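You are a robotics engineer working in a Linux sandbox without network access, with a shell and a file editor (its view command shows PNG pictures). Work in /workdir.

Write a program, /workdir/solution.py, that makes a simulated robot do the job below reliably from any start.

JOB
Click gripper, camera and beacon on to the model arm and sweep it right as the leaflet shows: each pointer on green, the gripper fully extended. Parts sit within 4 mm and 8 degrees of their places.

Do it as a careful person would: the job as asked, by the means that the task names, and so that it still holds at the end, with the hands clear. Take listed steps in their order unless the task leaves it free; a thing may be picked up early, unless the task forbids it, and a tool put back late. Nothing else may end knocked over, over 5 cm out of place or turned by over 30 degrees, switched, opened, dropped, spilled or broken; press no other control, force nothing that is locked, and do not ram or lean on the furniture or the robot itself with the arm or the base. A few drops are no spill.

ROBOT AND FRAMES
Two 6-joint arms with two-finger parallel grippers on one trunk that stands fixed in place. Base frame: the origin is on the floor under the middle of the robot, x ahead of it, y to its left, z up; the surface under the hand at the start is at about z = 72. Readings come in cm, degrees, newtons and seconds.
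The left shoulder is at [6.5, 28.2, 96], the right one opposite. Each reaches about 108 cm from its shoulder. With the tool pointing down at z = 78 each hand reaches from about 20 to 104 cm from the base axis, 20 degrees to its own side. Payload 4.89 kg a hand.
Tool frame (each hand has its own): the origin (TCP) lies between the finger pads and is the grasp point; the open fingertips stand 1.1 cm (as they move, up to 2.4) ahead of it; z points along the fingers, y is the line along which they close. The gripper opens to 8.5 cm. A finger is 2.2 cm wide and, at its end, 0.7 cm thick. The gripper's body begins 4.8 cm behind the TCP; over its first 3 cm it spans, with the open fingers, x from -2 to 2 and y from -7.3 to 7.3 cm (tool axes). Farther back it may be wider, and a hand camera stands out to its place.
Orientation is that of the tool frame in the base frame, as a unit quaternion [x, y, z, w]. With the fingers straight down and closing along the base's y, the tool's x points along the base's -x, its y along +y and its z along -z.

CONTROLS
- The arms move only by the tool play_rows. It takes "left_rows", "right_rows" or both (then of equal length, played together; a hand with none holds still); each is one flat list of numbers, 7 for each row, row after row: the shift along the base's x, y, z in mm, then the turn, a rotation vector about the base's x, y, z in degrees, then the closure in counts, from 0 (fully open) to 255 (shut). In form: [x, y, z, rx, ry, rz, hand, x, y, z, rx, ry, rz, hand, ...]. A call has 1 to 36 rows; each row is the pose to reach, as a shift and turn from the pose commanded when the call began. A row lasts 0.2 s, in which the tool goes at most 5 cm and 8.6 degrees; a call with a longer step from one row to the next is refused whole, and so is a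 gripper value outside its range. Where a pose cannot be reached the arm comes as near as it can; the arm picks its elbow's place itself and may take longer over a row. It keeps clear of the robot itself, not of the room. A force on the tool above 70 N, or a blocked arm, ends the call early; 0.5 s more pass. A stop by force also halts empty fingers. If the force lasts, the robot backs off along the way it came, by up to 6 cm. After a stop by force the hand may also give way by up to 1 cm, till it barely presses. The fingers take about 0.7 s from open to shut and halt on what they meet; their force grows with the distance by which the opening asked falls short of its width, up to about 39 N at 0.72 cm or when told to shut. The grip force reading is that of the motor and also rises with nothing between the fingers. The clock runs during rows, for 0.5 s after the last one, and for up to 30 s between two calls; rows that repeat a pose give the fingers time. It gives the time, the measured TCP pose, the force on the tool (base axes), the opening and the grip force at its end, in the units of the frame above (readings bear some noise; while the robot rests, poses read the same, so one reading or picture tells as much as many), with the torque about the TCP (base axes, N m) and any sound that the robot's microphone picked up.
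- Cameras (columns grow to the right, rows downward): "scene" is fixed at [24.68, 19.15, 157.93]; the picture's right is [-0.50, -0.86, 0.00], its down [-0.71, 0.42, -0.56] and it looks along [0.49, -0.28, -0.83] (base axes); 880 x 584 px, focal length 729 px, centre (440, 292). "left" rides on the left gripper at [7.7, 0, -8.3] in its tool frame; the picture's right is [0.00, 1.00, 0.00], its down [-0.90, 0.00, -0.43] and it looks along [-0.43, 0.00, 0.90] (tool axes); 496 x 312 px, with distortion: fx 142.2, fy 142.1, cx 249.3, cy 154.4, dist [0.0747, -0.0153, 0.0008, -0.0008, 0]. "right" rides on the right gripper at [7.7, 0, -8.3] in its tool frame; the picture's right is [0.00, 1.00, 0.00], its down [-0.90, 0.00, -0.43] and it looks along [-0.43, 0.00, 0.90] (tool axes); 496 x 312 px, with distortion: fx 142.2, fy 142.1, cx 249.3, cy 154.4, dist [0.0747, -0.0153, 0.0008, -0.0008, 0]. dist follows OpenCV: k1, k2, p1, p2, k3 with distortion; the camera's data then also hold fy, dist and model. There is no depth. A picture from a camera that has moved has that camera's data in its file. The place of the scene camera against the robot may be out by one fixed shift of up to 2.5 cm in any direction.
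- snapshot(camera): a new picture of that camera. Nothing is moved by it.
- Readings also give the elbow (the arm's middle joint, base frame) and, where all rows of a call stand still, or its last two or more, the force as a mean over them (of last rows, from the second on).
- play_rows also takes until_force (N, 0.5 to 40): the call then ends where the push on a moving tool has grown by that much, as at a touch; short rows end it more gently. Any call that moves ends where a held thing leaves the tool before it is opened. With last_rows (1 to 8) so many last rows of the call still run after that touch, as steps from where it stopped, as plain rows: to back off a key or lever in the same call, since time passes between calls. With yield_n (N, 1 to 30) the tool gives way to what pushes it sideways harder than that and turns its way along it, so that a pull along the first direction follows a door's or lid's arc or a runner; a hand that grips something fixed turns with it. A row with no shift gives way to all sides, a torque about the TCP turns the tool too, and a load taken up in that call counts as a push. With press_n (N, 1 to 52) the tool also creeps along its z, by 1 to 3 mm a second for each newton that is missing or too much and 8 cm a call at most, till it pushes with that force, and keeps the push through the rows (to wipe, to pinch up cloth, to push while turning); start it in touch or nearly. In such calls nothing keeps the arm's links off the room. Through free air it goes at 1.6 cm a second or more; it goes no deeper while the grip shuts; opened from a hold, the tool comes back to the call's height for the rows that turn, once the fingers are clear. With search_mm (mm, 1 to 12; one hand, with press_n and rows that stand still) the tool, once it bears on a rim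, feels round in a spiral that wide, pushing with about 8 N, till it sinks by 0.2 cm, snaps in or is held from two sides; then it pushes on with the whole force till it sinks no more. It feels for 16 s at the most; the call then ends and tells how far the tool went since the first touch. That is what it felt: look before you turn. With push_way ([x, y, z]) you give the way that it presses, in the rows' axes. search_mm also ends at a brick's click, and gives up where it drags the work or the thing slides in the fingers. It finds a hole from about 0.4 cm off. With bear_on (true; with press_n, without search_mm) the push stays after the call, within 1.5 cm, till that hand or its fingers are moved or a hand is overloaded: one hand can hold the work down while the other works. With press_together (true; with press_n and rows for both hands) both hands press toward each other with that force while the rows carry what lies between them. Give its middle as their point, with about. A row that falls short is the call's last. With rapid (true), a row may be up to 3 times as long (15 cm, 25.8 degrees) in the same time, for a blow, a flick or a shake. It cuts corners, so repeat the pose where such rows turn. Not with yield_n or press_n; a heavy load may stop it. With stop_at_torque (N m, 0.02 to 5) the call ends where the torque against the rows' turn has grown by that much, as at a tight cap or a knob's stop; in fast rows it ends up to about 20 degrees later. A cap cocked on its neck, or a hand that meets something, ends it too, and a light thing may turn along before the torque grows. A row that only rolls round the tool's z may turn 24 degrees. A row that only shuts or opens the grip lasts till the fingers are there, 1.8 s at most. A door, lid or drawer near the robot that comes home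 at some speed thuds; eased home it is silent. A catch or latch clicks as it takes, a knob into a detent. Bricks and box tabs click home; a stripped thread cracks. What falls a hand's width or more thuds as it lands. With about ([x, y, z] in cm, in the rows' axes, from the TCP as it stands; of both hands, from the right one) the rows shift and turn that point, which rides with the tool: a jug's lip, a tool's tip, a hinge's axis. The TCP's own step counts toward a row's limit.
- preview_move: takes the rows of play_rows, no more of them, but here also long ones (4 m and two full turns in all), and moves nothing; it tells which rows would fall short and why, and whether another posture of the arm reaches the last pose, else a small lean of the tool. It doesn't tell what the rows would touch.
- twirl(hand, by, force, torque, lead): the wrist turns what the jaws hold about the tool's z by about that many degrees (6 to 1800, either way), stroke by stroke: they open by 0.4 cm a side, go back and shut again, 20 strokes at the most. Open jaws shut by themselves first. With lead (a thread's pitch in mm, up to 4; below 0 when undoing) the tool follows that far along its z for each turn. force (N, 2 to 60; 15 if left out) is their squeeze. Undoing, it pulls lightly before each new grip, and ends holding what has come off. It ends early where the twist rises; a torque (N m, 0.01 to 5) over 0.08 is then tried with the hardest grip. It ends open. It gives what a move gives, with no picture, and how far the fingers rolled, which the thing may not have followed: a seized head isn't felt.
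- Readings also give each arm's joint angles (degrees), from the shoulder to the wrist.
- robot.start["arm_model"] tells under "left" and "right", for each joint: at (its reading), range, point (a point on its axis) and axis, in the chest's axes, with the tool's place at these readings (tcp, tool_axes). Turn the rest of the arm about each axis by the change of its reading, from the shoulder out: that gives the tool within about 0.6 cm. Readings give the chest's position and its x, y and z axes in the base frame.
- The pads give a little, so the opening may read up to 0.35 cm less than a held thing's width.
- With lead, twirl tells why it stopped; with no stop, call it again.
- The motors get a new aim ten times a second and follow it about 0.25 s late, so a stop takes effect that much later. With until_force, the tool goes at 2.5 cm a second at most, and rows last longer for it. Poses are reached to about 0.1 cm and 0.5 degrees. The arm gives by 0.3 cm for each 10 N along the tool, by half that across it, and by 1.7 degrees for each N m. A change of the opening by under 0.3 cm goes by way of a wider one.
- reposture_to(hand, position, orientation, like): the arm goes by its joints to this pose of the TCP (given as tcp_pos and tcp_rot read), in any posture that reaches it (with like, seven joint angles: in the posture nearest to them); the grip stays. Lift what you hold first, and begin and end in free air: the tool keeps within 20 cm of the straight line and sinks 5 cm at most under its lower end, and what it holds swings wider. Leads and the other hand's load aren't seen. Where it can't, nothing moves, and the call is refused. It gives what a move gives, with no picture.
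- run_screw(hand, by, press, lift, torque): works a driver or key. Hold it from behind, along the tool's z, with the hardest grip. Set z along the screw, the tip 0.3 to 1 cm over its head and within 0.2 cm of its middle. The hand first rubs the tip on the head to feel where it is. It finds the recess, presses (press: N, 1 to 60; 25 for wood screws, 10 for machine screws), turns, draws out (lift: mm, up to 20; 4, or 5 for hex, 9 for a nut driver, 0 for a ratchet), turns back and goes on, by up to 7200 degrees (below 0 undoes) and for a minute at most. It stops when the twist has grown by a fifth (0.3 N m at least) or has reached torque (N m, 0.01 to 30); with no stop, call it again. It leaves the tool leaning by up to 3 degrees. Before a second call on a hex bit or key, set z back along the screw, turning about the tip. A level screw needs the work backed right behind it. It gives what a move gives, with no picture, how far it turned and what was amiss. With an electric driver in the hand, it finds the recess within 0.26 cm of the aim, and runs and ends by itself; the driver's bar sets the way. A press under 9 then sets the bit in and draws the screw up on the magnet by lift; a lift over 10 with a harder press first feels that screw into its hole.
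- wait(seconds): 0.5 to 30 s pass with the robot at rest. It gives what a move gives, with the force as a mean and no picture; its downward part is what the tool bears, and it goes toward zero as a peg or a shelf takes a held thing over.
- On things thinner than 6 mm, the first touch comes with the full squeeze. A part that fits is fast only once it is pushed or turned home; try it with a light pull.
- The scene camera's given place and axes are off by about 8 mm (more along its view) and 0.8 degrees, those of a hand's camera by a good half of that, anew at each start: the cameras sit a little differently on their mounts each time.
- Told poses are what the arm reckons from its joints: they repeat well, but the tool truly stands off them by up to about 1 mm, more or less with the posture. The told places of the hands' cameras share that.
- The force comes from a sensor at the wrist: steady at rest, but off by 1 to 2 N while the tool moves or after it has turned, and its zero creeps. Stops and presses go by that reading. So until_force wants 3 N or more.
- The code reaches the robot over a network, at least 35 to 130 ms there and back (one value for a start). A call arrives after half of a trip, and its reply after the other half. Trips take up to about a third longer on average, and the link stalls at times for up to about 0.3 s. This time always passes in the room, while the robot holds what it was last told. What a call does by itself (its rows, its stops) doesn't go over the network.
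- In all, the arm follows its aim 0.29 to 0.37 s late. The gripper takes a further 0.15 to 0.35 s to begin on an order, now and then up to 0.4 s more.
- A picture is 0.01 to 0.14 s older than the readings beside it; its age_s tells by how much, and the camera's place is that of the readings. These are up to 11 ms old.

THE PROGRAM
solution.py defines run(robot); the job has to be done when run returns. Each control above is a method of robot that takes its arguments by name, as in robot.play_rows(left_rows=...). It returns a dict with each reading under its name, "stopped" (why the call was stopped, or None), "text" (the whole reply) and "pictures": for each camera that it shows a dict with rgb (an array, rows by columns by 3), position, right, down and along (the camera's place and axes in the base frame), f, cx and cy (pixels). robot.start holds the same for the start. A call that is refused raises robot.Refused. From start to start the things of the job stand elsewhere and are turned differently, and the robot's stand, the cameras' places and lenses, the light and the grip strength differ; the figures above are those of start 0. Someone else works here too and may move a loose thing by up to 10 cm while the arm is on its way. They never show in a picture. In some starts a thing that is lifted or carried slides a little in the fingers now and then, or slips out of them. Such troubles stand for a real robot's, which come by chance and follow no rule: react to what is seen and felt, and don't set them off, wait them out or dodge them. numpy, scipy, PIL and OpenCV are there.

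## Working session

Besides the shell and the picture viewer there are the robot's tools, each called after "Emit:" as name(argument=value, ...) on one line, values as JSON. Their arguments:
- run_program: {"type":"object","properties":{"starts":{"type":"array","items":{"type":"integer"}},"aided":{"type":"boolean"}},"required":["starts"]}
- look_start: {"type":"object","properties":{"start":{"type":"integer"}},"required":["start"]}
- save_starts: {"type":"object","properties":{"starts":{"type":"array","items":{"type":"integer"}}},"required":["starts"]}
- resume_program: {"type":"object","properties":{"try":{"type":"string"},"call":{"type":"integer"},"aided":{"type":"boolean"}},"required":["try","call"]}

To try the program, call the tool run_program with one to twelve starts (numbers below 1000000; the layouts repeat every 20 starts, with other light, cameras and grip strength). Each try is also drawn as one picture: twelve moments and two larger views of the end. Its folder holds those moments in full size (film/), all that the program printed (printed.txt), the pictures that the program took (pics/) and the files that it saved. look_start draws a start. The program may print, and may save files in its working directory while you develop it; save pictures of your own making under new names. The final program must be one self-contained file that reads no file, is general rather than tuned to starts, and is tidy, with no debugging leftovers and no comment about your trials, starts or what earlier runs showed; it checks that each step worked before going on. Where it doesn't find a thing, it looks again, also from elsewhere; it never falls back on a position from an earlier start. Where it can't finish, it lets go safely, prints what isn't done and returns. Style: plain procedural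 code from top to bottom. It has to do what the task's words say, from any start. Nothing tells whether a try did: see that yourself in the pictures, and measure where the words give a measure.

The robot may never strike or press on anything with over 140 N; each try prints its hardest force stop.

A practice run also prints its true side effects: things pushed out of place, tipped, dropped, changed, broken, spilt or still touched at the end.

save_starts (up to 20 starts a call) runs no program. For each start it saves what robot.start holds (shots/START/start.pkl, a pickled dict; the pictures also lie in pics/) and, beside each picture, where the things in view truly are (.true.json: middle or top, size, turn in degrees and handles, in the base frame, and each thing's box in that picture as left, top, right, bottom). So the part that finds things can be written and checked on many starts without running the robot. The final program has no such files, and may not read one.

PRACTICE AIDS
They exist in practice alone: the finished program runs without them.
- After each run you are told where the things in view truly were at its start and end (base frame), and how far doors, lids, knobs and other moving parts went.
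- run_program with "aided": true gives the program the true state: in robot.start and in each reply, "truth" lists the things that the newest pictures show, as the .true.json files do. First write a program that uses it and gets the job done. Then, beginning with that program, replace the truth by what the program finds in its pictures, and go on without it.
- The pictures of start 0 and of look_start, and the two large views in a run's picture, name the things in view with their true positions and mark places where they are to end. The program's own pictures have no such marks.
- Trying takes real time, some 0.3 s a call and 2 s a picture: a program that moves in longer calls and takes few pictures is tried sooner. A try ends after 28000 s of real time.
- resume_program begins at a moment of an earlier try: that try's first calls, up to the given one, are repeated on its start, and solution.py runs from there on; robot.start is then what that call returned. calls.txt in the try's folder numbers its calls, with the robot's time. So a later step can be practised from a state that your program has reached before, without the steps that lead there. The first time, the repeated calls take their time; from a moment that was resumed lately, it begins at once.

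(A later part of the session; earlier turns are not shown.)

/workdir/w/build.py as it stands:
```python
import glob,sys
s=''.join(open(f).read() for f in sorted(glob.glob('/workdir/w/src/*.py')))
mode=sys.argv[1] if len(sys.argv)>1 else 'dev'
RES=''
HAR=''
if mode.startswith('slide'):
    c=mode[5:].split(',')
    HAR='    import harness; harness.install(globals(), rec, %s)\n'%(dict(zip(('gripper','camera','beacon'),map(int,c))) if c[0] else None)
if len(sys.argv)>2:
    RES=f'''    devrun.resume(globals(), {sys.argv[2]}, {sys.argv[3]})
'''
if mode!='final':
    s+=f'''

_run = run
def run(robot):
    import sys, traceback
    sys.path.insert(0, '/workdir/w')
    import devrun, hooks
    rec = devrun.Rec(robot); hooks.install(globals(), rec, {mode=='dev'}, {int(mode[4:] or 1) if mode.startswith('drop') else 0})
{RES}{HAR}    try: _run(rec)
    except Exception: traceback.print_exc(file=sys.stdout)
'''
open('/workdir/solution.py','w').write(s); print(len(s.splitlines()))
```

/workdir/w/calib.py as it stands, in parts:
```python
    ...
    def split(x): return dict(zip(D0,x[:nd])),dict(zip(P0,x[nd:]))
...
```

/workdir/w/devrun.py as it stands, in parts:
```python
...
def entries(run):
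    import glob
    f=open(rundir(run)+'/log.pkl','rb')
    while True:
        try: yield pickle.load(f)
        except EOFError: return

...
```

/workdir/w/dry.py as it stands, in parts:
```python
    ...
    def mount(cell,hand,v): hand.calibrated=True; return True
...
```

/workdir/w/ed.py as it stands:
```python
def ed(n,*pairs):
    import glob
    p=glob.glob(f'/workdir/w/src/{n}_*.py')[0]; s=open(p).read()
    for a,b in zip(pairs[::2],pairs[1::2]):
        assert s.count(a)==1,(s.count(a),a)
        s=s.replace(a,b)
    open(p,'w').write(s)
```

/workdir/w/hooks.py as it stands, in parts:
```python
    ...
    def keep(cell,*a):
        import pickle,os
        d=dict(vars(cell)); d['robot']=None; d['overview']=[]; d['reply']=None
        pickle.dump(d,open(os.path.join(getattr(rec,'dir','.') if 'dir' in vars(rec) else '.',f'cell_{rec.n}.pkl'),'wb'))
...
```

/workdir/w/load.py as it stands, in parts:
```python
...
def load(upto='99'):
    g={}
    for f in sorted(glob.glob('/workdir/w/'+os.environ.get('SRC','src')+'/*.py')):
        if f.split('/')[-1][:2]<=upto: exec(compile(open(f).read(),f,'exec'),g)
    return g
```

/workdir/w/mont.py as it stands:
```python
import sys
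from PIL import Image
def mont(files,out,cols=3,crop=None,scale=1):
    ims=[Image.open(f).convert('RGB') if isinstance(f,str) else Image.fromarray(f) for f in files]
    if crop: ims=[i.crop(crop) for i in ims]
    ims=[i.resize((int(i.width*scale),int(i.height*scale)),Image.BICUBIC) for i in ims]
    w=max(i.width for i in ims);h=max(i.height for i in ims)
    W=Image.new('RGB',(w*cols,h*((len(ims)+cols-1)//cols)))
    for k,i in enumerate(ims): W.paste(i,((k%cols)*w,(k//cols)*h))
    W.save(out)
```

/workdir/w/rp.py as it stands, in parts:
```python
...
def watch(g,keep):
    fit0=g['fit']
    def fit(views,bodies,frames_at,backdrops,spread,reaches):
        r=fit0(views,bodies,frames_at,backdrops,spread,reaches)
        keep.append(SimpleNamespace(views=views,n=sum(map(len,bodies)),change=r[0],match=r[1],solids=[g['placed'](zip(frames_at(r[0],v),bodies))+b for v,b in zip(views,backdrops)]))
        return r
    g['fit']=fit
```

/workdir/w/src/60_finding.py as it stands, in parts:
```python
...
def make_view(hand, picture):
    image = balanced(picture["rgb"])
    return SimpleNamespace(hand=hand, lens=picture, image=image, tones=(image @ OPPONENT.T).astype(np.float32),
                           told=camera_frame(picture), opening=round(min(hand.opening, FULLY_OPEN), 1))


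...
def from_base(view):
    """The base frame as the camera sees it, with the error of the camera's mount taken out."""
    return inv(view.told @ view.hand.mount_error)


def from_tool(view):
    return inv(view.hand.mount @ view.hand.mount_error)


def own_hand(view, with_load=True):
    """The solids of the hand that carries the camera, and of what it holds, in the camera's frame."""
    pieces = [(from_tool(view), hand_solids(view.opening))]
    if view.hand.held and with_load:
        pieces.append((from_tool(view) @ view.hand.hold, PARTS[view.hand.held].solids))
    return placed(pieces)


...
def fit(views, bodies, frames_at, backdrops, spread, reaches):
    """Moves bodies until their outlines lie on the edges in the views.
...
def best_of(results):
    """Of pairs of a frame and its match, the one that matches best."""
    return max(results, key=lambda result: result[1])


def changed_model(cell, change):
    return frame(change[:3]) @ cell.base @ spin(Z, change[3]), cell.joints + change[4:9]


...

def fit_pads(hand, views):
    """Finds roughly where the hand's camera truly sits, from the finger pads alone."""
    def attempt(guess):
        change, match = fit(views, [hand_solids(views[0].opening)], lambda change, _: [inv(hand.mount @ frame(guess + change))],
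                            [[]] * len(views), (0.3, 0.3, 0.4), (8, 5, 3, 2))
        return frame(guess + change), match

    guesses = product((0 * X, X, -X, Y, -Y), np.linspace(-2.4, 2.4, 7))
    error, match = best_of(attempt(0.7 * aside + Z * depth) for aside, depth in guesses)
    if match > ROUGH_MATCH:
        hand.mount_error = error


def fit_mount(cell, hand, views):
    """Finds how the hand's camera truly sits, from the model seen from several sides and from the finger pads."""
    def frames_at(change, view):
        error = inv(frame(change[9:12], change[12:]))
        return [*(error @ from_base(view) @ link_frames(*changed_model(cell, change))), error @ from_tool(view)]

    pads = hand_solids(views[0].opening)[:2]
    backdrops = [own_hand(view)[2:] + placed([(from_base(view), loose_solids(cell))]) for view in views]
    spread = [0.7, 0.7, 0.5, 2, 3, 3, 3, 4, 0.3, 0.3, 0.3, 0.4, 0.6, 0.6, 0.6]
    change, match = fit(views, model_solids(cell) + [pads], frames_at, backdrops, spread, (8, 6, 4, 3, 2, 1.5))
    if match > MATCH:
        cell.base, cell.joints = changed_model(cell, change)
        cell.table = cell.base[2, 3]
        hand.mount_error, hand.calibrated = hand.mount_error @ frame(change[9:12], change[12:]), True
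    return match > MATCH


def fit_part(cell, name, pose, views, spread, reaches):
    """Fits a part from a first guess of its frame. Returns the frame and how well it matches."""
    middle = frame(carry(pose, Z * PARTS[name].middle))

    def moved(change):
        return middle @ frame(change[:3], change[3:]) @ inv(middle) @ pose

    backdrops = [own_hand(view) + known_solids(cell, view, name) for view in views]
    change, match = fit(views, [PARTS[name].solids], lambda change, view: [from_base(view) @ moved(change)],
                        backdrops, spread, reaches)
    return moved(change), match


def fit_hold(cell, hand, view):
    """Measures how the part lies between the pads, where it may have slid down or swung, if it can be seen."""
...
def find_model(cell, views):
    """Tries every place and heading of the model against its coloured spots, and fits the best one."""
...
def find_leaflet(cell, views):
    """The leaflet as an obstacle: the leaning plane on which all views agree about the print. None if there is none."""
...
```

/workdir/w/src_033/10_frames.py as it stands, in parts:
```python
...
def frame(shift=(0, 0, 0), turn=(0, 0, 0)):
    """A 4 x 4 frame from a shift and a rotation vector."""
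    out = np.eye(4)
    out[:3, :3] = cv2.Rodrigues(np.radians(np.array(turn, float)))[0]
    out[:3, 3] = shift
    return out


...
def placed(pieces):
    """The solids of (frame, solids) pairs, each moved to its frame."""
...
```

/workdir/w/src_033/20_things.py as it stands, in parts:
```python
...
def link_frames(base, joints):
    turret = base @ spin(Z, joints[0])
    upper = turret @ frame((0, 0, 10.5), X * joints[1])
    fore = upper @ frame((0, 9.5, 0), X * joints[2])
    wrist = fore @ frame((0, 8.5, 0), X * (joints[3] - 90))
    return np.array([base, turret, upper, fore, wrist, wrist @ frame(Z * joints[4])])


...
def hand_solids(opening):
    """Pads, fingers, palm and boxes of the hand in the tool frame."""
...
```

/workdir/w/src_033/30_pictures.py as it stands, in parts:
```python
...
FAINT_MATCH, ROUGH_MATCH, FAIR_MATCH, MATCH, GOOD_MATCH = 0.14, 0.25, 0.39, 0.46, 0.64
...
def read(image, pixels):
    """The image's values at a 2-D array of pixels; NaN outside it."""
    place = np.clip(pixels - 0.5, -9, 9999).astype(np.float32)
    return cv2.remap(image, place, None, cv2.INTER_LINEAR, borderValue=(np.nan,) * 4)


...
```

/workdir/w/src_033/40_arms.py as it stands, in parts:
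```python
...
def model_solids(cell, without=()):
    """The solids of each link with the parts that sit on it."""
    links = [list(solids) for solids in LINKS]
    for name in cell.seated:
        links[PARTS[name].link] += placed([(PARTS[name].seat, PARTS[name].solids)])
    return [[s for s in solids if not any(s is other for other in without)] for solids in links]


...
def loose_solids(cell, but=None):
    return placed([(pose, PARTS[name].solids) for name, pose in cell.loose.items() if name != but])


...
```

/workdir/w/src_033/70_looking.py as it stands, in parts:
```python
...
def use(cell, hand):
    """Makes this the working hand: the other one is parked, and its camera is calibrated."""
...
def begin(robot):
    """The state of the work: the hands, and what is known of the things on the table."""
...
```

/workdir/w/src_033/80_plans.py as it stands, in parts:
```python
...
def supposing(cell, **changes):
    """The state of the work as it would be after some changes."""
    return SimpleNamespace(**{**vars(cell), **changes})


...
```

```bash
cd /workdir/w; export OMP_NUM_THREADS=1 OPENBLAS_NUM_THREADS=1
python - <<'E'
import re
p='src/60_finding.py'; s=open(p).read()
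a=s.index('def fit_pads'); b=s.index('def fit_part')
s=s[:a]+'''def fit_mount(cell, hand, views):
    """Fits the seat of the hand's camera to the model, seen from several sides, and to the finger pads.

    Returns the camera's error, the model's place and its joints, and how well they match."""
    def frames_at(change, view):
        error = inv(frame(change[9:12], change[12:]))
        return [*(error @ from_base(view) @ link_frames(*changed_model(cell, change))), error @ from_tool(view)]

    pads = hand_solids(views[0].opening)[:2]
    backdrops = [own_hand(view)[2:] + placed([(from_base(view), loose_solids(cell))]) for view in views]
    spread = [0.7, 0.7, 0.5, 2, 3, 3, 3, 4, 0.3, 0.3, 0.3, 0.4, 0.6, 0.6, 0.6]
    change, match = fit(views, model_solids(cell) + [pads], frames_at, backdrops, spread, (8, 6, 4, 3, 2, 1.5))
    return (hand.mount_error @ frame(change[9:12], change[12:]), *changed_model(cell, change)), match


def calibrate(cell, hand, views):
    """Finds how the hand's camera truly sits. It is least sure along its view, so other depths are tried as well."""
    found, match = fit_mount(cell, hand, views)
    for depth in (0, 1, -1, 2, -2):
        if match < GOOD_MATCH:
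            hand.mount_error, trial = frame(Z * depth), supposing(cell)
            find_model(trial, views)
            found, match = best_of([(found, match), fit_mount(trial, hand, views)])
    hand.mount_error, hand.calibrated = np.eye(4), match > MATCH
    if hand.calibrated:
        hand.mount_error, cell.base, cell.joints = found
        cell.table = cell.base[2, 3]
    return hand.calibrated


'''+s[b:]
open(p,'w').write(s)
E
cat > m3.py <<'E'
"""survey + calibration offline, with extra mount errors"""
from rp import *
import pickle,sys,time
g=load('99'); G=SimpleNamespace(**g); keep=[]; watch(g,keep); rng=np.random.default_rng(int(sys.argv[2][-3:]))
ms=[]; f0=g['fit_mount']
def fm(*a): r=f0(*a); ms.append(round(float(r[1]),2)); return r
g['fit_mount']=fm
for run in sys.argv[2:]:
    run=tuple(map(int,run.split(','))); E=entries(run); start=next(E)[2]; snaps=[]; op=8.5
    for n,k,r in E:
        if n=='snapshot': snaps.append(r['pictures'][k['camera']])
        if len(snaps)==14: break
    ref=None
    for trial in range(int(sys.argv[1])):
        cell=G.begin(SimpleNamespace(start=start)); hand=cell.hand=cell.hands['left']
        D=np.eye(4) if ref is None else ref[0]@np.linalg.inv(G.frame(rng.normal(0,1,3)*[.45,.45,0]+[0,0,rng.choice([-1,1])*rng.uniform(.8,2.4)],rng.normal(0,.7,3)))
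        hand.mount=hand.mount@D; V=[G.make_view(hand,p) for p in snaps]
        for v in V: v.told=v.told@D
        t=time.time(); far=[]
        for d in (0,1.5,-1.5):
            hand.mount_error=G.frame(G.Z*d); a=G.find_model(cell,V[:8]); far.append(round(float(keep[-1].match),2))
            if a: break
        if not a: print(run,'NO MODEL',(np.linalg.inv(D)@ref[0])[:3,3],far); continue
        b0=cell.base[:3,3]; ms.clear()
        r=G.calibrate(cell,hand,V[8:]); M=D@hand.mount_error; b1=cell.base[:3,3]
        if ref is None: ref=(M,b1)
        print(run,'true',(np.linalg.inv(D)@ref[0])[:3,3],'far',b0-ref[1],far,'|',(M-ref[0])[:3,3],b1-ref[1],ms,'%.0fs'%(time.time()-t),'' if r else 'FAIL',flush=True); keep.clear()
E
(timeout 560 python m3.py 7 33,216 33,211 33,210 33,205 > o1.txt 2>&1 &  timeout 560 python m3.py 7 33,215 33,213 33,217 33,218 > o2.txt 2>&1; wait); cut -c1-200 o1.txt o2.txt
```

```text
(33, 216) true [-0.07  0.27  1.67] far [-1.74  0.02  0.43] [0.45] | [0. 0. 0.] [0. 0. 0.] [0.3, 0.3, 0.75] 3s 
(33, 216) true [ 0.09  0.92 -1.87] far [-0.95 -0.25 -0.59] [0.14, 0.1, 0.34] | [-0.12 -0.95  1.86] [-0.95 -0.25 -0.59] [0.23, 0.18, 0.18, 0.23, 0.11, 0.23] 8s FAIL
(33, 216) true [-0.1   0.37  1.51] far [-1.1   1.05 -0.3 ] [0.4] | [ 0.06 -0.37 -1.51] [-1.1   1.05 -0.3 ] [0.3, 0.3, 0.19, 0.29, 0.16, 0.17] 7s FAIL
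(33, 216) true [ 0.08 -0.07  2.31] far [-2.17 -0.09  0.72] [0.38] | [ 0. -0. -0.] [-0.  0. -0.] [0.23, 0.23, 0.76] 3s 
(33, 216) true [-0.44  0.24  1.09] far [-0.95  0.88 -0.02] [0.46] | [ 0.43 -0.24 -1.09] [-0.95  0.88 -0.02] [0.28, 0.28, 0.2, 0.27, 0.16, 0.23] 7s FAIL
(33, 216) true [0.3  0.27 2.33] far [-1.37  0.25  0.94] [0.32] | [-0.01 -0.01 -0.  ] [ 0.01 -0.    0.  ] [0.27, 0.27, 0.74] 4s 
(33, 216) true [ 0.17 -0.44  0.83] far [-0.33  0.25  0.34] [0.44] | [-0.  0.  0.] [0. 0. 0.] [0.79] 1s 
(33, 211) true [-0.1  -0.11  0.55] far [-0.1   0.18  0.41] [0.6] | [0. 0. 0.] [0. 0. 0.] [0.72] 1s 
(33, 211) true [ 0.65  0.57 -1.89] far [-0.9  -1.34  0.13] [0.24, 0.18, 0.44] | [-0.26 -0.55 -0.36] [-0.19 -0.02 -0.13] [0.48, 0.13, 0.1, 0.46, 0.09, 0.5] 9s 
(33, 211) true [ 0.86  0.16 -1.99] far [ 1.19 -0.11 -2.02] [0.25] | [ 0.01 -0.09 -0.03] [-0.03  0.03 -0.04] [0.18, 0.18, 0.11, 0.4, 0.1, 0.64] 7s 
(33, 211) true [0.13 0.37 1.16] far [-1.21 -0.18 -0.14] [0.39] | [ 0.   -0.01 -0.  ] [-0.  0. -0.] [0.69] 1s 
(33, 211) true [-0.63  0.11 -1.78] far [ 0.87  0.76 -1.35] [0.25] | [-0.01  0.01 -0.02] [ 0.   -0.01  0.02] [0.31, 0.31, 0.17, 0.62, 0.11, 0.68] 8s 
(33, 211) true [ 0.37  0.   -1.05] far [ 1.25 -0.16 -0.58] [0.39] | [-0.01  0.   -0.01] [ 0. -0.  0.] [0.68] 1s 
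(33, 211) true [ 0.35 -0.06  1.85] far [-2.2  -0.45  0.66] [0.34] | [-0.02 -0.1  -0.05] [-0.03  0.02 -0.03] [0.69] 1s 
(33, 210) true [0.14 0.44 1.13] far [-1.28 -0.12  0.01] [0.49] | [0. 0. 0.] [0. 0. 0.] [0.74] 1s 
(33, 210) true [-0.05 -0.46  1.68] far [-2.44 -0.03  0.5 ] [0.43] | [-0.    0.01 -0.  ] [ 0.  0. -0.] [0.18, 0.18, 0.79] 3s 
(33, 210) true [-0.18 -0.21  0.87] far [-0.72  0.94  0.64] [0.47] | [-0.    0.01  0.  ] [ 0. -0.  0.] [0.3, 0.3, 0.78] 3s 
(33, 210) true [-0.55  0.29  2.08] far [-2.1   0.38  0.6 ] [0.46] | [ 0.57 -0.3  -2.07] [-2.1   0.38  0.6 ] [0.33, 0.33, 0.32, 0.24, 0.19, 0.32] 6s FAIL
(33, 210) true [ 0.26  0.09 -2.23] far [ 1.46  0.12 -1.82] [0.29] | [ 0.    0.02 -0.02] [-0.  0.  0.] [0.53, 0.53, 0.12, 0.76] 5s 
(33, 210) true [-0.46 -0.36 -1.73] far [ 1.24  0.55 -1.29] [0.31] | [ 0.01  0.02 -0.02] [-0.  0.  0.] [0.33, 0.33, 0.27, 0.78] 5s 
(33, 210) true [-0.41  0.16 -1.08] far [ 0.26  0.14 -0.39] [0.34] | [ 0.01  0.02 -0.01] [-0.01  0.    0.  ] [0.76] 1s 
(33, 205) true [-0.2  -0.07 -0.33] far [ 0.22  0.06 -0.13] [0.69] | [0. 0. 0.] [0. 0. 0.] [0.78] 1s 
(33, 205) true [-0.36  0.31  0.99] far [-1.31  0.63 -0.08] [0.54] | [-0.01 -0.    0.01] [ 0.   -0.01  0.  ] [0.44, 0.44, 0.71] 3s 
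(33, 205) true [0.   0.37 0.88] far [-1.   -0.06  0.14] [0.53] | [-0.01 -0.03  0.02] [ 0.01 -0.   -0.01] [0.77] 1s 
(33, 205) true [0.13 0.51 2.39] far [-3.1   0.11 -0.25] [0.32] | [-0.14 -0.45 -2.4 ] [-3.1   0.11 -0.25] [0.26, 0.26, 0.17, 0.18, 0.19, 0.09] 6s FAIL
(33, 205) true [-0.33 -0.28 -0.91] far [-0.56 -0.26 -0.69] [0.36] | [0.01 0.   0.  ] [-0.  0. -0.] [0.74] 1s 
(33, 205) true [ 0.61 -0.29  2.14] far [-2.26 -0.8   0.95] [0.44] | [-0.6   0.32 -2.14] [-2.26 -0.8   0.95] [0.27, 0.27, 0.27, 0.26, 0.25, 0.24] 6s FAIL
(33, 205) true [-0.94  0.24 -1.35] far [-0.17  1.14  0.46] [0.19, 0.23, 0.45] | [ 0.95 -0.25  1.34] [-0.17  1.14  0.46] [0.22, 0.16, 0.11, 0.23, 0.1, 0.22] 8s FAIL
(33, 215) true [ 0.49 -0.21 -0.12] far [ 0.17 -0.41  0.08] [0.7] | [0. 0. 0.] [0. 0. 0.] [0.75] 1s 
(33, 215) true [ 0.15 -0.16 -1.53] far [-0.36  0.05 -1.68] [0.28] | [ 0.01 -0.    0.01] [-0.    0.   -0.01] [0.67] 1s 
(33, 215) true [-0.21  0.57 -1.81] far [ 0.62  0.38 -1.18] [0.28] | [ 0.01  0.01 -0.02] [-0.    0.01  0.  ] [0.69] 1s 
(33, 215) true [ 0.06  0.69 -0.85] far [-0.05  0.48 -1.78] [0.35] | [ 0.02  0.01 -0.01] [-0.01  0.01 -0.  ] [0.71] 1s 
(33, 215) true [ 0.33 -0.12  1.68] far [-1.97 -0.47  0.78] [0.33] | [-0.01 -0.01  0.01] [ 0.01 -0.01  0.  ] [0.59, 0.59, 0.74] 3s 
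(33, 215) true [-0.15 -0.24  1.94] far [-1.69  0.08  1.14] [0.35] | [ 0.03 -0.09 -0.03] [ 0.01 -0.02  0.01] [0.79] 1s 
(33, 215) true [-0.46  0.05 -1.63] far [-0.06 -0.03 -1.  ] [0.34] | [ 0.03  0.01 -0.03] [-0.01  0.02  0.01] [0.7] 1s 
(33, 213) true [0.38 0.05 0.21] far [-0.11 -0.37  0.13] [0.79] | [0. 0. 0.] [0. 0. 0.] [0.78] 1s 
(33, 213) true [-0.36  0.19  1.33] far [-1.57  0.16  0.03] [0.33] | [ 0.03 -0.02  0.  ] [-0.01  0.01 -0.01] [0.76] 1s 
(33, 213) true [-0.12  0.62  1.48] far [-2.38 -0.41  0.06] [0.39] | [ 0.12 -0.58 -1.49] [-2.38 -0.41  0.06] [0.18, 0.18, 0.16, 0.15, 0.17, 0.17] 6s FAIL
(33, 213) true [-0.22  0.83 -1.43] far [ 0.65  0.94 -1.05] [0.27] | [ 0.    0.01 -0.02] [-0.01  0.    0.  ] [0.73] 1s 
(33, 213) true [-0.53 -0.14  1.98] far [-1.46  0.56  1.13] [0.39] | [-0.01 -0.02  0.02] [ 0.01 -0.01 -0.  ] [0.42, 0.42, 0.77] 3s 
(33, 213) true [-0.62 -0.44 -1.22] far [ 0.86  0.68 -0.74] [0.35] | [ 0.01  0.01 -0.02] [-0.01  0.01  0.  ] [0.76] 1s 
(33, 213) true [0.21 0.45 1.55] far [-1.43 -0.08 -0.08] [0.29] | [ 0.02 -0.04 -0.01] [-0.02  0.02 -0.02] [0.75] 1s 
(33, 217) true [ 0.15 -0.1  -0.34] far [ 0.32 -0.33  0.22] [0.73] | [0. 0. 0.] [0. 0. 0.] [0.78] 1s 
(33, 217) true [ 0.12 -0.53 -2.03] far [ 1.1   0.09 -1.94] [0.27] | [ 0.    0.01 -0.  ] [-0. -0. -0.] [0.26, 0.26, 0.1, 0.74] 5s 
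(33, 217) true [0.1  0.2  1.58] far [-0.78  0.21  0.01] [0.37] | [-0.01 -0.02  0.01] [ 0.01 -0.01 -0.01] [0.77] 1s 
(33, 217) true [0.86 0.15 1.46] far [-2.05 -1.04  0.55] [0.36] | [-0.86 -0.11 -1.47] [-2.05 -1.04  0.55] [0.23, 0.23, 0.23, 0.22, 0.13, 0.17] 7s FAIL
(33, 217) true [ 0.31 -0.1   2.25] far [-2.32 -0.38  0.99] [0.43] | [-0.01 -0.01  0.01] [ 0.   -0.01 -0.01] [0.25, 0.25, 0.76] 4s 
(33, 217) true [-0.49  0.34  2.38] far [-2.89  0.45  0.29] [0.38] | [ 0.48 -0.27 -2.39] [-2.89  0.45  0.29] [0.27, 0.27, 0.2, 0.24, 0.2, 0.38] 7s FAIL
(33, 217) true [0.85 0.04 1.83] far [-1.08 -0.44  0.84] [0.33] | [-0.07 -0.09 -0.04] [ 0.   -0.03  0.  ] [0.76] 1s 
(33, 218) true [0.62 0.08 1.22] far [-0.96 -0.5   0.45] [0.36] | [0. 0. 0.] [0. 0. 0.] [0.7] 1s 
(33, 218) true [-1.04 -0.17  1.56] far [ 0.23  0.31 -0.31] [0.24, 0.38] | [ 0.03 -0.    0.01] [-0.01  0.02 -0.01] [0.7] 2s 
(33, 218) true [ 0.38  0.64 -1.58] far [ 0.34  0.45 -0.24] [0.22, 0.11, 0.51] | [ 0.02  0.01 -0.01] [-0.01  0.01 -0.  ] [0.68] 3s 
(33, 218) true [ 1.08  0.06 -1.36] far [ 0.04 -0.75  0.46] [0.18, 0.15, 0.51] | [-0.01 -0.04 -0.06] [-0.01  0.01 -0.  ] [0.66] 3s 
(33, 218) true [ 0.66  0.43 -2.03] far [-0.36 -0.4  -0.49] [0.16, 0.1, 0.36] | [0.02 0.   0.01] [-0.01  0.01 -0.01] [0.65] 3s 
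(33, 218) true [ 0.24 -0.02  1.68] far [-1.69 -0.67  0.82] [0.31] | [ 0.02 -0.01  0.02] [-0.01  0.01 -0.01] [0.43, 0.43, 0.71] 3s 
(33, 218) true [-0.2  -0.34  0.92] far [-0.83  0.33  1.26] [0.36] | [ 0.01 -0.01  0.02] [-0.    0.01 -0.01] [0.73] 1s 
```

```bash
cd /workdir/w; export OMP_NUM_THREADS=1 OPENBLAS_NUM_THREADS=1
rm -rf vB vC; cp -r src vB; cp -r src vC; cat load.py
python - <<'E'
for v in 'BC':
    p=f'/workdir/w/v{v}/60_finding.py'; s=open(p).read()
    s=s.replace('''    spread = [0.7, 0.7, 0.5, 2, 3, 3, 3, 4, 0.3, 0.3, 0.3, 0.4, 0.6, 0.6, 0.6]
    change, match = fit(views, model_solids(cell) + [pads], frames_at, backdrops, spread, (8, 6, 4, 3, 2, 1.5))''','''    spread = [1, 1, 0.7, 2, 3, 3, 3, 4, 0.3, 0.4, 0.4, 0.8, 0.6, 0.6, 0.6]
    change, match = fit(views, model_solids(cell) + [pads], frames_at, backdrops, spread, (20, 16, 12, 10, 8, 6, 4, 3, 2, 1.5))''' if v=='B' else '''    spread = [1, 1, 0.7, 2, 3, 3, 3, 4, 0.3, 0.4, 0.4, 0.8, 0.6, 0.6, 0.6]
    change, match = fit(views, model_solids(cell) + [pads], frames_at, backdrops, spread, (13, 13, 10, 8, 8, 6, 4, 3, 2, 1.5))''')
    open(p,'w').write(s)
E
(SRC=vB timeout 570 python m3.py 7 33,216 33,211 33,210 33,205 33,213 33,217 > o1.txt 2>&1 & SRC=vC timeout 570 python m3.py 7 33,216 33,211 33,210 33,205 33,213 33,217 > o2.txt 2>&1; wait); for f in o1.txt o2.txt; do echo; sed -E 's/far \[[^]]*\] \[[^]]*\]//' $f | cut -c1-170; done
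```

```text
import os,glob,pickle,sys
def load(upto='99'):
    g={}
    for f in sorted(glob.glob('/workdir/w/'+os.environ.get('SRC','src')+'/*.py')):
        if f.split('/')[-1][:2]<=upto: exec(compile(open(f).read(),f,'exec'),g)
    return g

(33, 216) true [-0.07  0.26  1.67]  | [0. 0. 0.] [0. 0. 0.] [0.73] 2s 
(33, 216) true [ 0.09  0.92 -1.87]  | [-0.    0.04 -0.02] [-0.   -0.    0.01] [0.69] 3s 
(33, 216) true [-0.1   0.37  1.51]  | [ 0. -0. -0.] [ 0. -0.  0.] [0.74] 1s 
(33, 216) true [ 0.08 -0.07  2.31]  | [ 0.   -0.01  0.01] [ 0.  0. -0.] [0.75] 1s 
(33, 216) true [-0.44  0.24  1.09]  | [ 0.02 -0.04 -0.02] [ 0.   -0.01  0.01] [0.76] 1s 
(33, 216) true [0.3  0.27 2.33]  | [ 0.02 -0.03 -0.01] [-0.  0. -0.] [0.74] 1s 
(33, 216) true [ 0.17 -0.44  0.83]  | [-0.    0.01  0.01] [ 0.  0. -0.] [0.79] 1s 
(33, 211) true [-0.1  -0.11  0.55]  | [0. 0. 0.] [0. 0. 0.] [0.72] 1s 
(33, 211) true [ 0.65  0.57 -1.89]  | [ 0.06  0.02 -0.06] [-0.05  0.04  0.03] [0.59, 0.62, 0.64] 6s 
(33, 211) true [ 0.86  0.16 -1.99]  | [ 0.05  0.02 -0.06] [-0.04  0.04  0.03] [0.66] 1s 
(33, 211) true [0.13 0.37 1.16]  | [ 0.   -0.01 -0.  ] [-0.  0. -0.] [0.69] 1s 
(33, 211) true [-0.63  0.11 -1.78]  | [-0.04  0.02 -0.06] [ 0.   -0.01  0.04] [0.67] 1s 
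(33, 211) true [ 0.37  0.   -1.05]  | [ 0.04  0.02 -0.05] [-0.03  0.03  0.03] [0.69] 1s 
(33, 211) true [ 0.35 -0.06  1.85]  | [-0.02 -0.08 -0.04] [-0.02  0.01 -0.02] [0.7] 1s 
(33, 210) true [0.14 0.44 1.13]  | [0. 0. 0.] [0. 0. 0.] [0.74] 1s 
(33, 210) true [-0.05 -0.46  1.68]  | [-0.    0.01  0.  ] [-0.  0. -0.] [0.79] 1s 
(33, 210) true [-0.18 -0.21  0.87]  | [-0.01  0.    0.  ] [ 0. -0.  0.] [0.78] 1s 
(33, 210) true [-0.55  0.29  2.08]  | [ 0.03 -0.03 -0.02] [-0.  0.  0.] [0.77] 1s 
(33, 210) true [ 0.26  0.09 -2.23]  | [ 0.01  0.02 -0.02] [-0.01  0.    0.  ] [0.73] 1s 
(33, 210) true [-0.46 -0.36 -1.73]  | [-0.    0.02 -0.02] [-0.   -0.    0.01] [0.75] 1s 
(33, 210) true [-0.41  0.16 -1.08]  | [ 0.01  0.02 -0.01] [-0.01  0.    0.  ] [0.76] 1s 
(33, 205) true [-0.2  -0.07 -0.33]  | [0. 0. 0.] [0. 0. 0.] [0.77] 1s 
(33, 205) true [-0.36  0.31  0.99]  | [ 0.   -0.04  0.01] [ 0.01 -0.01 -0.  ] [0.75] 1s 
(33, 205) true [0.   0.37 0.88]  | [-0.01 -0.03  0.02] [ 0.01 -0.   -0.01] [0.77] 1s 
(33, 205) true [0.13 0.51 2.39]  | [ 0.02 -0.1  -0.01] [-0.02  0.02 -0.04] [0.73] 1s 
(33, 205) true [-0.33 -0.28 -0.91]  | [ 0.01  0.   -0.  ] [-0.  0. -0.] [0.74] 1s 
(33, 205) true [ 0.61 -0.29  2.14]  | [-0.03 -0.08 -0.02] [-0.   -0.   -0.03] [0.78] 1s 
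(33, 205) true [-0.94  0.24 -1.35]  | [ 0.05 -0.11 -0.05] [-0.   -0.02  0.  ] [0.74] 3s 
(33, 213) true [0.38 0.05 0.21]  | [0. 0. 0.] [0. 0. 0.] [0.78] 1s 
(33, 213) true [ 0.5  -0.69 -1.51]  | [-0.01  0.01 -0.02] [ 0.   -0.    0.01] [0.73] 1s 
(33, 213) true [0.33 0.43 1.36]  | [-0.01 -0.06 -0.06] [-0.02  0.02 -0.01] [0.77] 1s 
(33, 213) true [ 0.22 -0.08 -1.65]  | [-0.01  0.01 -0.02] [ 0.   -0.    0.01] [0.77] 3s 
(33, 213) true [-0.17  0.98 -0.99]  | [ 0.01  0.01 -0.02] [-0.01  0.01  0.  ] [0.73] 1s 
(33, 213) true [ 0.65  0.44 -1.59]  | [-0.    0.01 -0.02] [-0.  0.  0.] [0.72] 2s 
(33, 213) true [0.33 0.28 1.35]  | [-0.   -0.01 -0.  ] [-0. -0. -0.] [0.76] 2s 
(33, 217) true [ 0.15 -0.1  -0.34]  | [0. 0. 0.] [0. 0. 0.] [0.78] 2s 
(33, 217) true [-0.07 -0.31  1.59]  | [-0.01 -0.01  0.02] [ 0.01 -0.01 -0.01] [0.78] 1s 
(33, 217) true [ 0.4  -0.6   0.99]  | [-0.01 -0.01  0.02] [ 0.01 -0.01 -0.  ] [0.79] 1s 
(33, 217) true [-0.23  0.48 -2.16]  | [-0.    0.01 -0.  ] [-0. -0.  0.] [0.74] 3s 
(33, 217) true [-0.68 -0.36 -2.1 ]  | [-0.01 -0.01 -0.01] [ 0.   -0.01  0.  ] [0.72] 3s 
(33, 217) true [-0.08  0.04 -2.1 ]  | [-0.  0. -0.] [-0. -0.  0.] [0.75] 3s 
(33, 217) true [-0.05  0.1   0.97]  | [-0.   -0.01  0.02] [ 0.   -0.   -0.01] [0.77] 2s 

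(33, 216) true [-0.07  0.26  1.67]  | [0. 0. 0.] [0. 0. 0.] [0.73] 2s 
(33, 216) true [ 0.09  0.92 -1.87]  | [-0.01  0.04 -0.02] [-0.   -0.    0.01] [0.69] 3s 
(33, 216) true [-0.1   0.37  1.51]  | [ 0. -0. -0.] [ 0. -0.  0.] [0.75] 1s 
(33, 216) true [ 0.08 -0.07  2.31]  | [ 0.   -0.01  0.01] [ 0.  0. -0.] [0.75] 1s 
(33, 216) true [-0.44  0.24  1.09]  | [ 0.02 -0.05 -0.02] [ 0.   -0.01  0.01] [0.76] 1s 
(33, 216) true [0.3  0.27 2.33]  | [ 0.01 -0.03 -0.01] [-0.  0. -0.] [0.74] 1s 
(33, 216) true [ 0.17 -0.44  0.83]  | [-0.    0.01  0.01] [ 0.  0. -0.] [0.79] 1s 
(33, 211) true [-0.1  -0.11  0.55]  | [0. 0. 0.] [0. 0. 0.] [0.72] 1s 
(33, 211) true [ 0.65  0.57 -1.89]  | [ 0.06  0.02 -0.06] [-0.04  0.04  0.03] [0.58, 0.62, 0.64] 6s 
(33, 211) true [ 0.86  0.16 -1.99]  | [ 0.02  0.02 -0.06] [-0.03  0.02  0.04] [0.66] 3s 
(33, 211) true [0.13 0.37 1.16]  | [ 0.01 -0.01 -0.  ] [-0.    0.   -0.01] [0.69] 1s 
(33, 211) true [-0.63  0.11 -1.78]  | [-0.04  0.02 -0.04] [ 0.01 -0.01  0.03] [0.69] 3s 
(33, 211) true [ 0.37  0.   -1.05]  | [ 0.04  0.02 -0.05] [-0.03  0.03  0.03] [0.69] 1s 
(33, 211) true [ 0.35 -0.06  1.85]  | [-0.02 -0.07 -0.04] [-0.02  0.01 -0.02] [0.7] 1s 
(33, 210) true [0.14 0.44 1.13]  | [0. 0. 0.] [0. 0. 0.] [0.74] 1s 
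(33, 210) true [-0.05 -0.46  1.68]  | [-0.    0.01  0.  ] [-0.  0. -0.] [0.79] 1s 
(33, 210) true [-0.18 -0.21  0.87]  | [-0.01  0.    0.  ] [ 0. -0.  0.] [0.78] 1s 
(33, 210) true [-0.55  0.29  2.08]  | [-0.    0.01 -0.01] [-0.01 -0.    0.02] [0.33, 0.33, 0.31, 0.31, 0.71] 7s 
(33, 210) true [ 0.26  0.09 -2.23]  | [ 0.01  0.02 -0.02] [-0.01  0.    0.  ] [0.73] 1s 
(33, 210) true [-0.46 -0.36 -1.73]  | [-0.    0.02 -0.02] [-0.   -0.    0.01] [0.75] 1s 
(33, 210) true [-0.41  0.16 -1.08]  | [ 0.01  0.02 -0.01] [-0.01  0.    0.  ] [0.76] 1s 
(33, 205) true [-0.21 -0.07 -0.33]  | [0. 0. 0.] [0. 0. 0.] [0.77] 1s 
(33, 205) true [-0.36  0.31  0.99]  | [ 0.   -0.04  0.01] [ 0.01 -0.01 -0.  ] [0.75] 1s 
(33, 205) true [0.   0.37 0.88]  | [-0.01 -0.03  0.02] [ 0.01 -0.   -0.01] [0.77] 1s 
(33, 205) true [0.13 0.51 2.39]  | [ 0.02 -0.1  -0.01] [-0.03  0.02 -0.04] [0.73] 1s 
(33, 205) true [-0.33 -0.28 -0.91]  | [0.01 0.   0.  ] [-0.  0. -0.] [0.74] 1s 
(33, 205) true [ 0.61 -0.29  2.14]  | [-0.03 -0.09 -0.02] [-0.   -0.   -0.03] [0.78] 1s 
(33, 205) true [-0.94  0.24 -1.35]  | [ 0.05 -0.11 -0.05] [-0.   -0.01  0.  ] [0.74] 3s 
(33, 213) true [0.38 0.05 0.21]  | [0. 0. 0.] [0. 0. 0.] [0.78] 1s 
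(33, 213) true [ 0.5  -0.69 -1.51]  | [-0.01  0.01 -0.02] [ 0.   -0.    0.01] [0.73] 2s 
(33, 213) true [0.33 0.43 1.36]  | [-0.01 -0.06 -0.06] [-0.02  0.02 -0.01] [0.77] 2s 
(33, 213) true [ 0.22 -0.08 -1.65]  | [-0.01  0.01 -0.02] [ 0.   -0.    0.01] [0.77] 3s 
(33, 213) true [-0.17  0.98 -0.99]  | [ 0.01  0.01 -0.02] [-0.01  0.01  0.  ] [0.73] 1s 
(33, 213) true [ 0.65  0.44 -1.59]  | [-0.    0.01 -0.02] [-0.    0.    0.01] [0.72] 1s 
(33, 213) true [0.33 0.28 1.35]  | [-0.   -0.02 -0.01] [-0.  0. -0.] [0.76] 1s 
(33, 217) true [ 0.15 -0.1  -0.34]  | [0. 0. 0.] [0. 0. 0.] [0.78] 1s 
(33, 217) true [-0.07 -0.31  1.59]  | [-0.01 -0.01  0.02] [ 0.01 -0.01 -0.01] [0.78] 2s 
(33, 217) true [ 0.4  -0.6   0.99]  | [-0.01 -0.01  0.02] [ 0.01 -0.01 -0.  ] [0.79] 2s 
(33, 217) true [-0.23  0.48 -2.16]  | [-0.    0.01 -0.  ] [ 0. -0.  0.] [0.74] 3s 
(33, 217) true [-0.68 -0.36 -2.1 ]  | [-0.01 -0.01 -0.01] [ 0.   -0.01  0.  ] [0.72] 3s 
(33, 217) true [-0.08  0.04 -2.1 ]  | [-0.  0. -0.] [ 0. -0.  0.] [0.75] 3s 
(33, 217) true [-0.05  0.1   0.97]  | [-0.   -0.01  0.02] [ 0.   -0.   -0.01] [0.77] 1s 
```

```bash
cd /workdir/w; export OMP_NUM_THREADS=1 OPENBLAS_NUM_THREADS=1
cp src_033/60_finding.py src/60_finding.py; grep -n "fit_pads" src/*.py
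python - <<'E'
from ed import ed
ed('60','''    spread = [0.7, 0.7, 0.5, 2, 3, 3, 3, 4, 0.3, 0.3, 0.3, 0.4, 0.6, 0.6, 0.6]
    change, match = fit(views, model_solids(cell) + [pads], frames_at, backdrops, spread, (8, 6, 4, 3, 2, 1.5))''','''    spread = [1, 1, 0.7, 2, 3, 3, 3, 4, 0.3, 0.4, 0.4, 0.8, 0.6, 0.6, 0.6]
    change, match = fit(views, model_solids(cell) + [pads], frames_at, backdrops, spread, (20, 16, 12, 10, 8, 6, 4, 3, 2, 1.5))''')
ed('70','''    """Looks over the whole table from high up, and finds the model and the leaflet. Returns the views."""
    hand = cell.hand
    side = np.sign(hand.arm.foot[1])
    for attempt in range(3):
''','''    """Looks over the whole table from high up, and finds the model and the leaflet. Returns the views.

    A camera that is not calibrated yet is taken to sit at another depth along its view each time."""
    hand = cell.hand
    side = np.sign(hand.arm.foot[1])
    for attempt, depth in enumerate((0, -1.5, 1.5)):
        if not hand.calibrated:
            hand.mount_error = frame(Z * depth)
''','''    use(cell, cell.hand)
''','''    use(cell, cell.hand)
    cell.leaflet = find_leaflet(cell, cell.overview) or cell.leaflet
''')
ed('20','OVERRUN = np.array([0.3, 0.7, 2.5, 4.5, 0.65])','OVERRUN = np.array([0.3, 0.3, 2.5, 3.7, 0.45])')
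E
diff -r src_033 src; ls ../runs/*/log.pkl | wc -l; ls ../runs/*/log.pkl | sed -E 's/.*runs\/([0-9]+)_start([0-9]+).*/\1,\2/' | tr '\n' ' '
```

```text
diff -r src_033/20_things.py src/20_things.py
40c40
< OVERRUN = np.array([0.3, 0.7, 2.5, 4.5, 0.65])
---
> OVERRUN = np.array([0.3, 0.3, 2.5, 3.7, 0.45])
diff -r src_033/60_finding.py src/60_finding.py
133,134c133,134
<     spread = [0.7, 0.7, 0.5, 2, 3, 3, 3, 4, 0.3, 0.3, 0.3, 0.4, 0.6, 0.6, 0.6]
<     change, match = fit(views, model_solids(cell) + [pads], frames_at, backdrops, spread, (8, 6, 4, 3, 2, 1.5))
---
>     spread = [1, 1, 0.7, 2, 3, 3, 3, 4, 0.3, 0.4, 0.4, 0.8, 0.6, 0.6, 0.6]
>     change, match = fit(views, model_solids(cell) + [pads], frames_at, backdrops, spread, (20, 16, 12, 10, 8, 6, 4, 3, 2, 1.5))
diff -r src_033/70_looking.py src/70_looking.py
52c52,54
<     """Looks over the whole table from high up, and finds the model and the leaflet. Returns the views."""
---
>     """Looks over the whole table from high up, and finds the model and the leaflet. Returns the views.
> 
>     A camera that is not calibrated yet is taken to sit at another depth along its view each time."""
55c57,59
<     for attempt in range(3):
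---
>     for attempt, depth in enumerate((0, -1.5, 1.5)):
>         if not hand.calibrated:
>             hand.mount_error = frame(Z * depth)
153a158
>     cell.leaflet = find_leaflet(cell, cell.overview) or cell.leaflet
100
011,0 012,17 012,19 012,4 012,6 013,1 014,1 015,1 016,0 016,17 016,19 016,4 017,0 017,17 017,19 017,4 018,11 018,12 018,15 018,17 018,19 018,2 018,3 018,7 019,10 019,13 019,14 019,16 019,18 019,5 019,8 019,9 021,1 021,12 021,15 021,3 021,6 021,7 022,20 022,22 022,23 022,24 022,26 022,34 022,37 022,39 023,20 023,21 023,25 023,26 023,27 023,28 023,29 023,30 024,31 024,32 024,33 024,35 024,36 024,38 025,40 025,41 025,45 025,47 025,51 025,58 026,42 026,43 026,44 026,46 026,48 026,49 026,52 026,53 026,55 026,57 027,44 027,50 027,54 027,56 027,59 027,61 031,0 031,10 031,5 031,6 032,0 032,10 032,5 032,6 033,205 033,210 033,211 033,212 033,213 033,214 033,215 033,216 033,217 033,218 
```

```bash
cd /workdir/w; export OMP_NUM_THREADS=1 OPENBLAS_NUM_THREADS=1
cat > m4.py <<'E'
"""old against new calibration on real pictures; also with wide synthetic errors"""
from rp import *
import os,pickle,sys,time
gs=[]
for s in ('src_033','src'):
    os.environ['SRC']=s; g=load('99'); keep=[]; watch(g,keep); gs.append((SimpleNamespace(**g),keep))
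for run in sys.argv[1:]:
    run=tuple(map(int,run.split(','))); E=entries(run); start=next(E)[2]; snaps=[]
    for n,k,r in E:
        if n=='snapshot': snaps.append(r['pictures'][k['camera']])
        if len(snaps)==14: break
    out=[]
    for G,keep in gs:
        cell=G.begin(SimpleNamespace(start=start)); hand=cell.hand=cell.hands['left']
        V=[G.make_view(hand,p) for p in snaps]
        if not G.find_model(cell,V[:8]): break
        G.fit_mount(cell,hand,V[8:]); out.append((hand.mount_error,cell.base,keep[-1].match)); keep.clear()
    if len(out)==2: print(run,out[1][0][:3,3],'%.2f %.2f'%(out[0][2],out[1][2]),'d %.3f %.3f'%(abs(out[0][0]-out[1][0])[:3,3].max(),abs(out[0][1]-out[1][1])[:3,3].max()),flush=True)
    else: print(run,'none')
E
L=$(ls ../runs/*/log.pkl | sed -E 's/.*runs\/0([0-9]+)_start([0-9]+).*/\1,\2/' | awk -F, '$1>=22'); A=$(echo "$L" | awk 'NR%2'); B=$(echo "$L" | awk 'NR%2==0')
(timeout 570 python m4.py $A > o1.txt 2>&1 & timeout 570 python m4.py $B > o2.txt 2>&1; wait); cat o1.txt o2.txt | awk '{print $(NF-1), $0}' | sort -r | cut -d' ' -f2- | head -12; cat o1.txt o2.txt | wc -l;  cat o1.txt o2.txt | awk '{print $(NF-3)}' | sort | head -3
```

```text
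(33, 216) [-0.07  0.26  1.67] 0.30 0.73 d 1.670 1.742
(23, 27) [-0.45 -0.62 -0.08] 0.54 0.76 d 0.042 0.047
(27, 56) [-0.91  0.03 -0.17] 0.73 0.72 d 0.023 0.007
(33, 215) [ 0.49 -0.21 -0.12] 0.75 0.74 d 0.004 0.002
(23, 20) [ 0.57  0.18 -0.81] 0.77 0.77 d 0.004 0.002
(33, 218) [0.62 0.08 1.22] 0.70 0.70 d 0.003 0.001
(27, 44) [-0.42  0.49  0.77] 0.78 0.78 d 0.003 0.002
(22, 20) [ 0.57  0.19 -0.83] 0.76 0.76 d 0.003 0.002
(33, 213) [0.38 0.05 0.21] 0.78 0.78 d 0.002 0.001
(33, 212) [-0.55 -0.11  0.5 ] 0.78 0.78 d 0.002 0.001
(32, 10) [0.3  0.24 0.9 ] 0.78 0.78 d 0.002 0.001
(32, 0) [0.03 0.23 1.  ] 0.71 0.71 d 0.002 0.001
62
0.67
0.69
0.70
```

```bash
cd /workdir/w; export OMP_NUM_THREADS=1 OPENBLAS_NUM_THREADS=1
(timeout 570 python dry.py plain 0 1 2 3 4 5 6 7 8 9 > o1.txt 2>&1 & timeout 570 python dry.py plain 10 11 12 13 14 15 16 17 18 19 > o2.txt 2>&1; wait); cat o1.txt o2.txt | cut -c1-220
```

```text
0 gl8 (z98/21) cl12 (z96/19) bl4 (z81/14) tul>0 ell>48 wrl>41 shr>105 slr>3  0 rows 2050 calls 244 cpu 14 route 7
1 gl0 (z98/32) cl4 (z91/45) bl4 (z87/20) tul>0 ell>48 wrl>41 shl>58 [slow 2.8 m0.1] shl>105 slr>3  0 rows 2580 calls 273 cpu 19 route 14
2 gl25 (z95/17) cl12 (z94/26) bl4 (z81/9) tul>0 ell>48 wrl>41 shr>105 slr>3  0 rows 2218 calls 250 cpu 15 route 8
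3 gl8 (z97/21) cl12 (z92/57) bl4 (z84/36) tul>0 ell>48 wrl>41 shr>105 slr>3  0 rows 2127 calls 244 cpu 13 route 6
4 gl8 (z98/28) cl12 (z92/35) bl4 (z81/14) tul>0 ell>48 wrl>41 shr>105 slr>3  0 rows 2034 calls 244 cpu 12 route 6
5 gl8 (z100/30) cl12 (z97/25) bl4 (z81/20) tul>0 ell>48 wrl>41 shr>105 slr>3  0 rows 2163 calls 247 cpu 13 route 6
6 gl8 (z94/21) cl12 (z92/42) bl4 (z88/24) tul>0 ell>48 wrl>41 shr>105 slr>3  0 rows 2139 calls 247 cpu 12 route 6
7 gl25 (z102/36) cl4 (z93/24) bl4 (z101/30) tul>0 ell>48 wrl>41 shr>105 slr>3  0 rows 2211 calls 254 cpu 15 route 9
8 gl4 (z94/29) cl4 (z92/27) bl4 (z81/16) tul>0 ell>48 wrl>41 shr>105 slr>3  0 rows 2106 calls 247 cpu 11 route 6
9 gl8 (z101/22) cl12 (z92/46) bl4 (z90/23) tul>0 ell>48 wrl>41 shr>105 slr>3  0 rows 2081 calls 245 cpu 12 route 6
10 gl8 (z95/24) cl12 (z97/20) bl4 (z81/30) tul>0 ell>48 wrl>41 shr>105 slr>3  0 rows 2114 calls 244 cpu 13 route 6
11 gr4 (z98/36) cr4 (z96/23) bl4 (z81/16) tul>0 ell>48 wrl>41 shr>105 slr>3  0 rows 2238 calls 251 cpu 11 route 7
12 gl0 (z98/58) cl4 (z95/24) bl4 (z81/21) tul>0 ell>48 wrl>41 shl>58 shl>105 slr>3  0 rows 2449 calls 266 cpu 15 route 11
13 gl4 (z94/21) cl8 (z92/39) bl4 (z81/21) tul>0 ell>48 wrl>41 shl>58 shl>105 slr>3  0 rows 2349 calls 264 cpu 16 route 10
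14 gl0 (z96/28) cl0 (z97/44) bl4 (z81/12) tul>0 ell>48 wrl>41 shr>105 slr>3  0 rows 2209 calls 250 cpu 12 route 8
15 gr0 (z95/40) cr0 (z97/24) br4 (z81/12) tur>0 elr>48 wrr>41 shr>105 slr>3  0 rows 2265 calls 253 cpu 13 route 8
16 gl8 (z96/28) cl12 (z92/49) bl4 (z81/22) tul>0 ell>48 wrl>41 shr>105 slr>3  0 rows 2177 calls 248 cpu 12 route 6
17 gl25 (z99/27) cl12 (z102/21) bl60 (z84/63) tul>0 ell>48 wrl>41 shr>105 slr>3  0 rows 2059 calls 240 cpu 13 route 6
18 gl0 (z94/23) cl12 (z98/40) bl4 (z81/13) tul>0 ell>48 wrl>41 shr>105 slr>3  0 rows 2099 calls 245 cpu 11 route 7
19 gr8 (z102/24) cr12 (z98/42) bl4 (z81/27) tul>0 elr>48 wrr>41 shr>105 slr>3  0 rows 2169 calls 247 cpu 12 route 7
```

```bash
cd /workdir/w; cp -r src src_034; python build.py quiet
```

```text
1670
```

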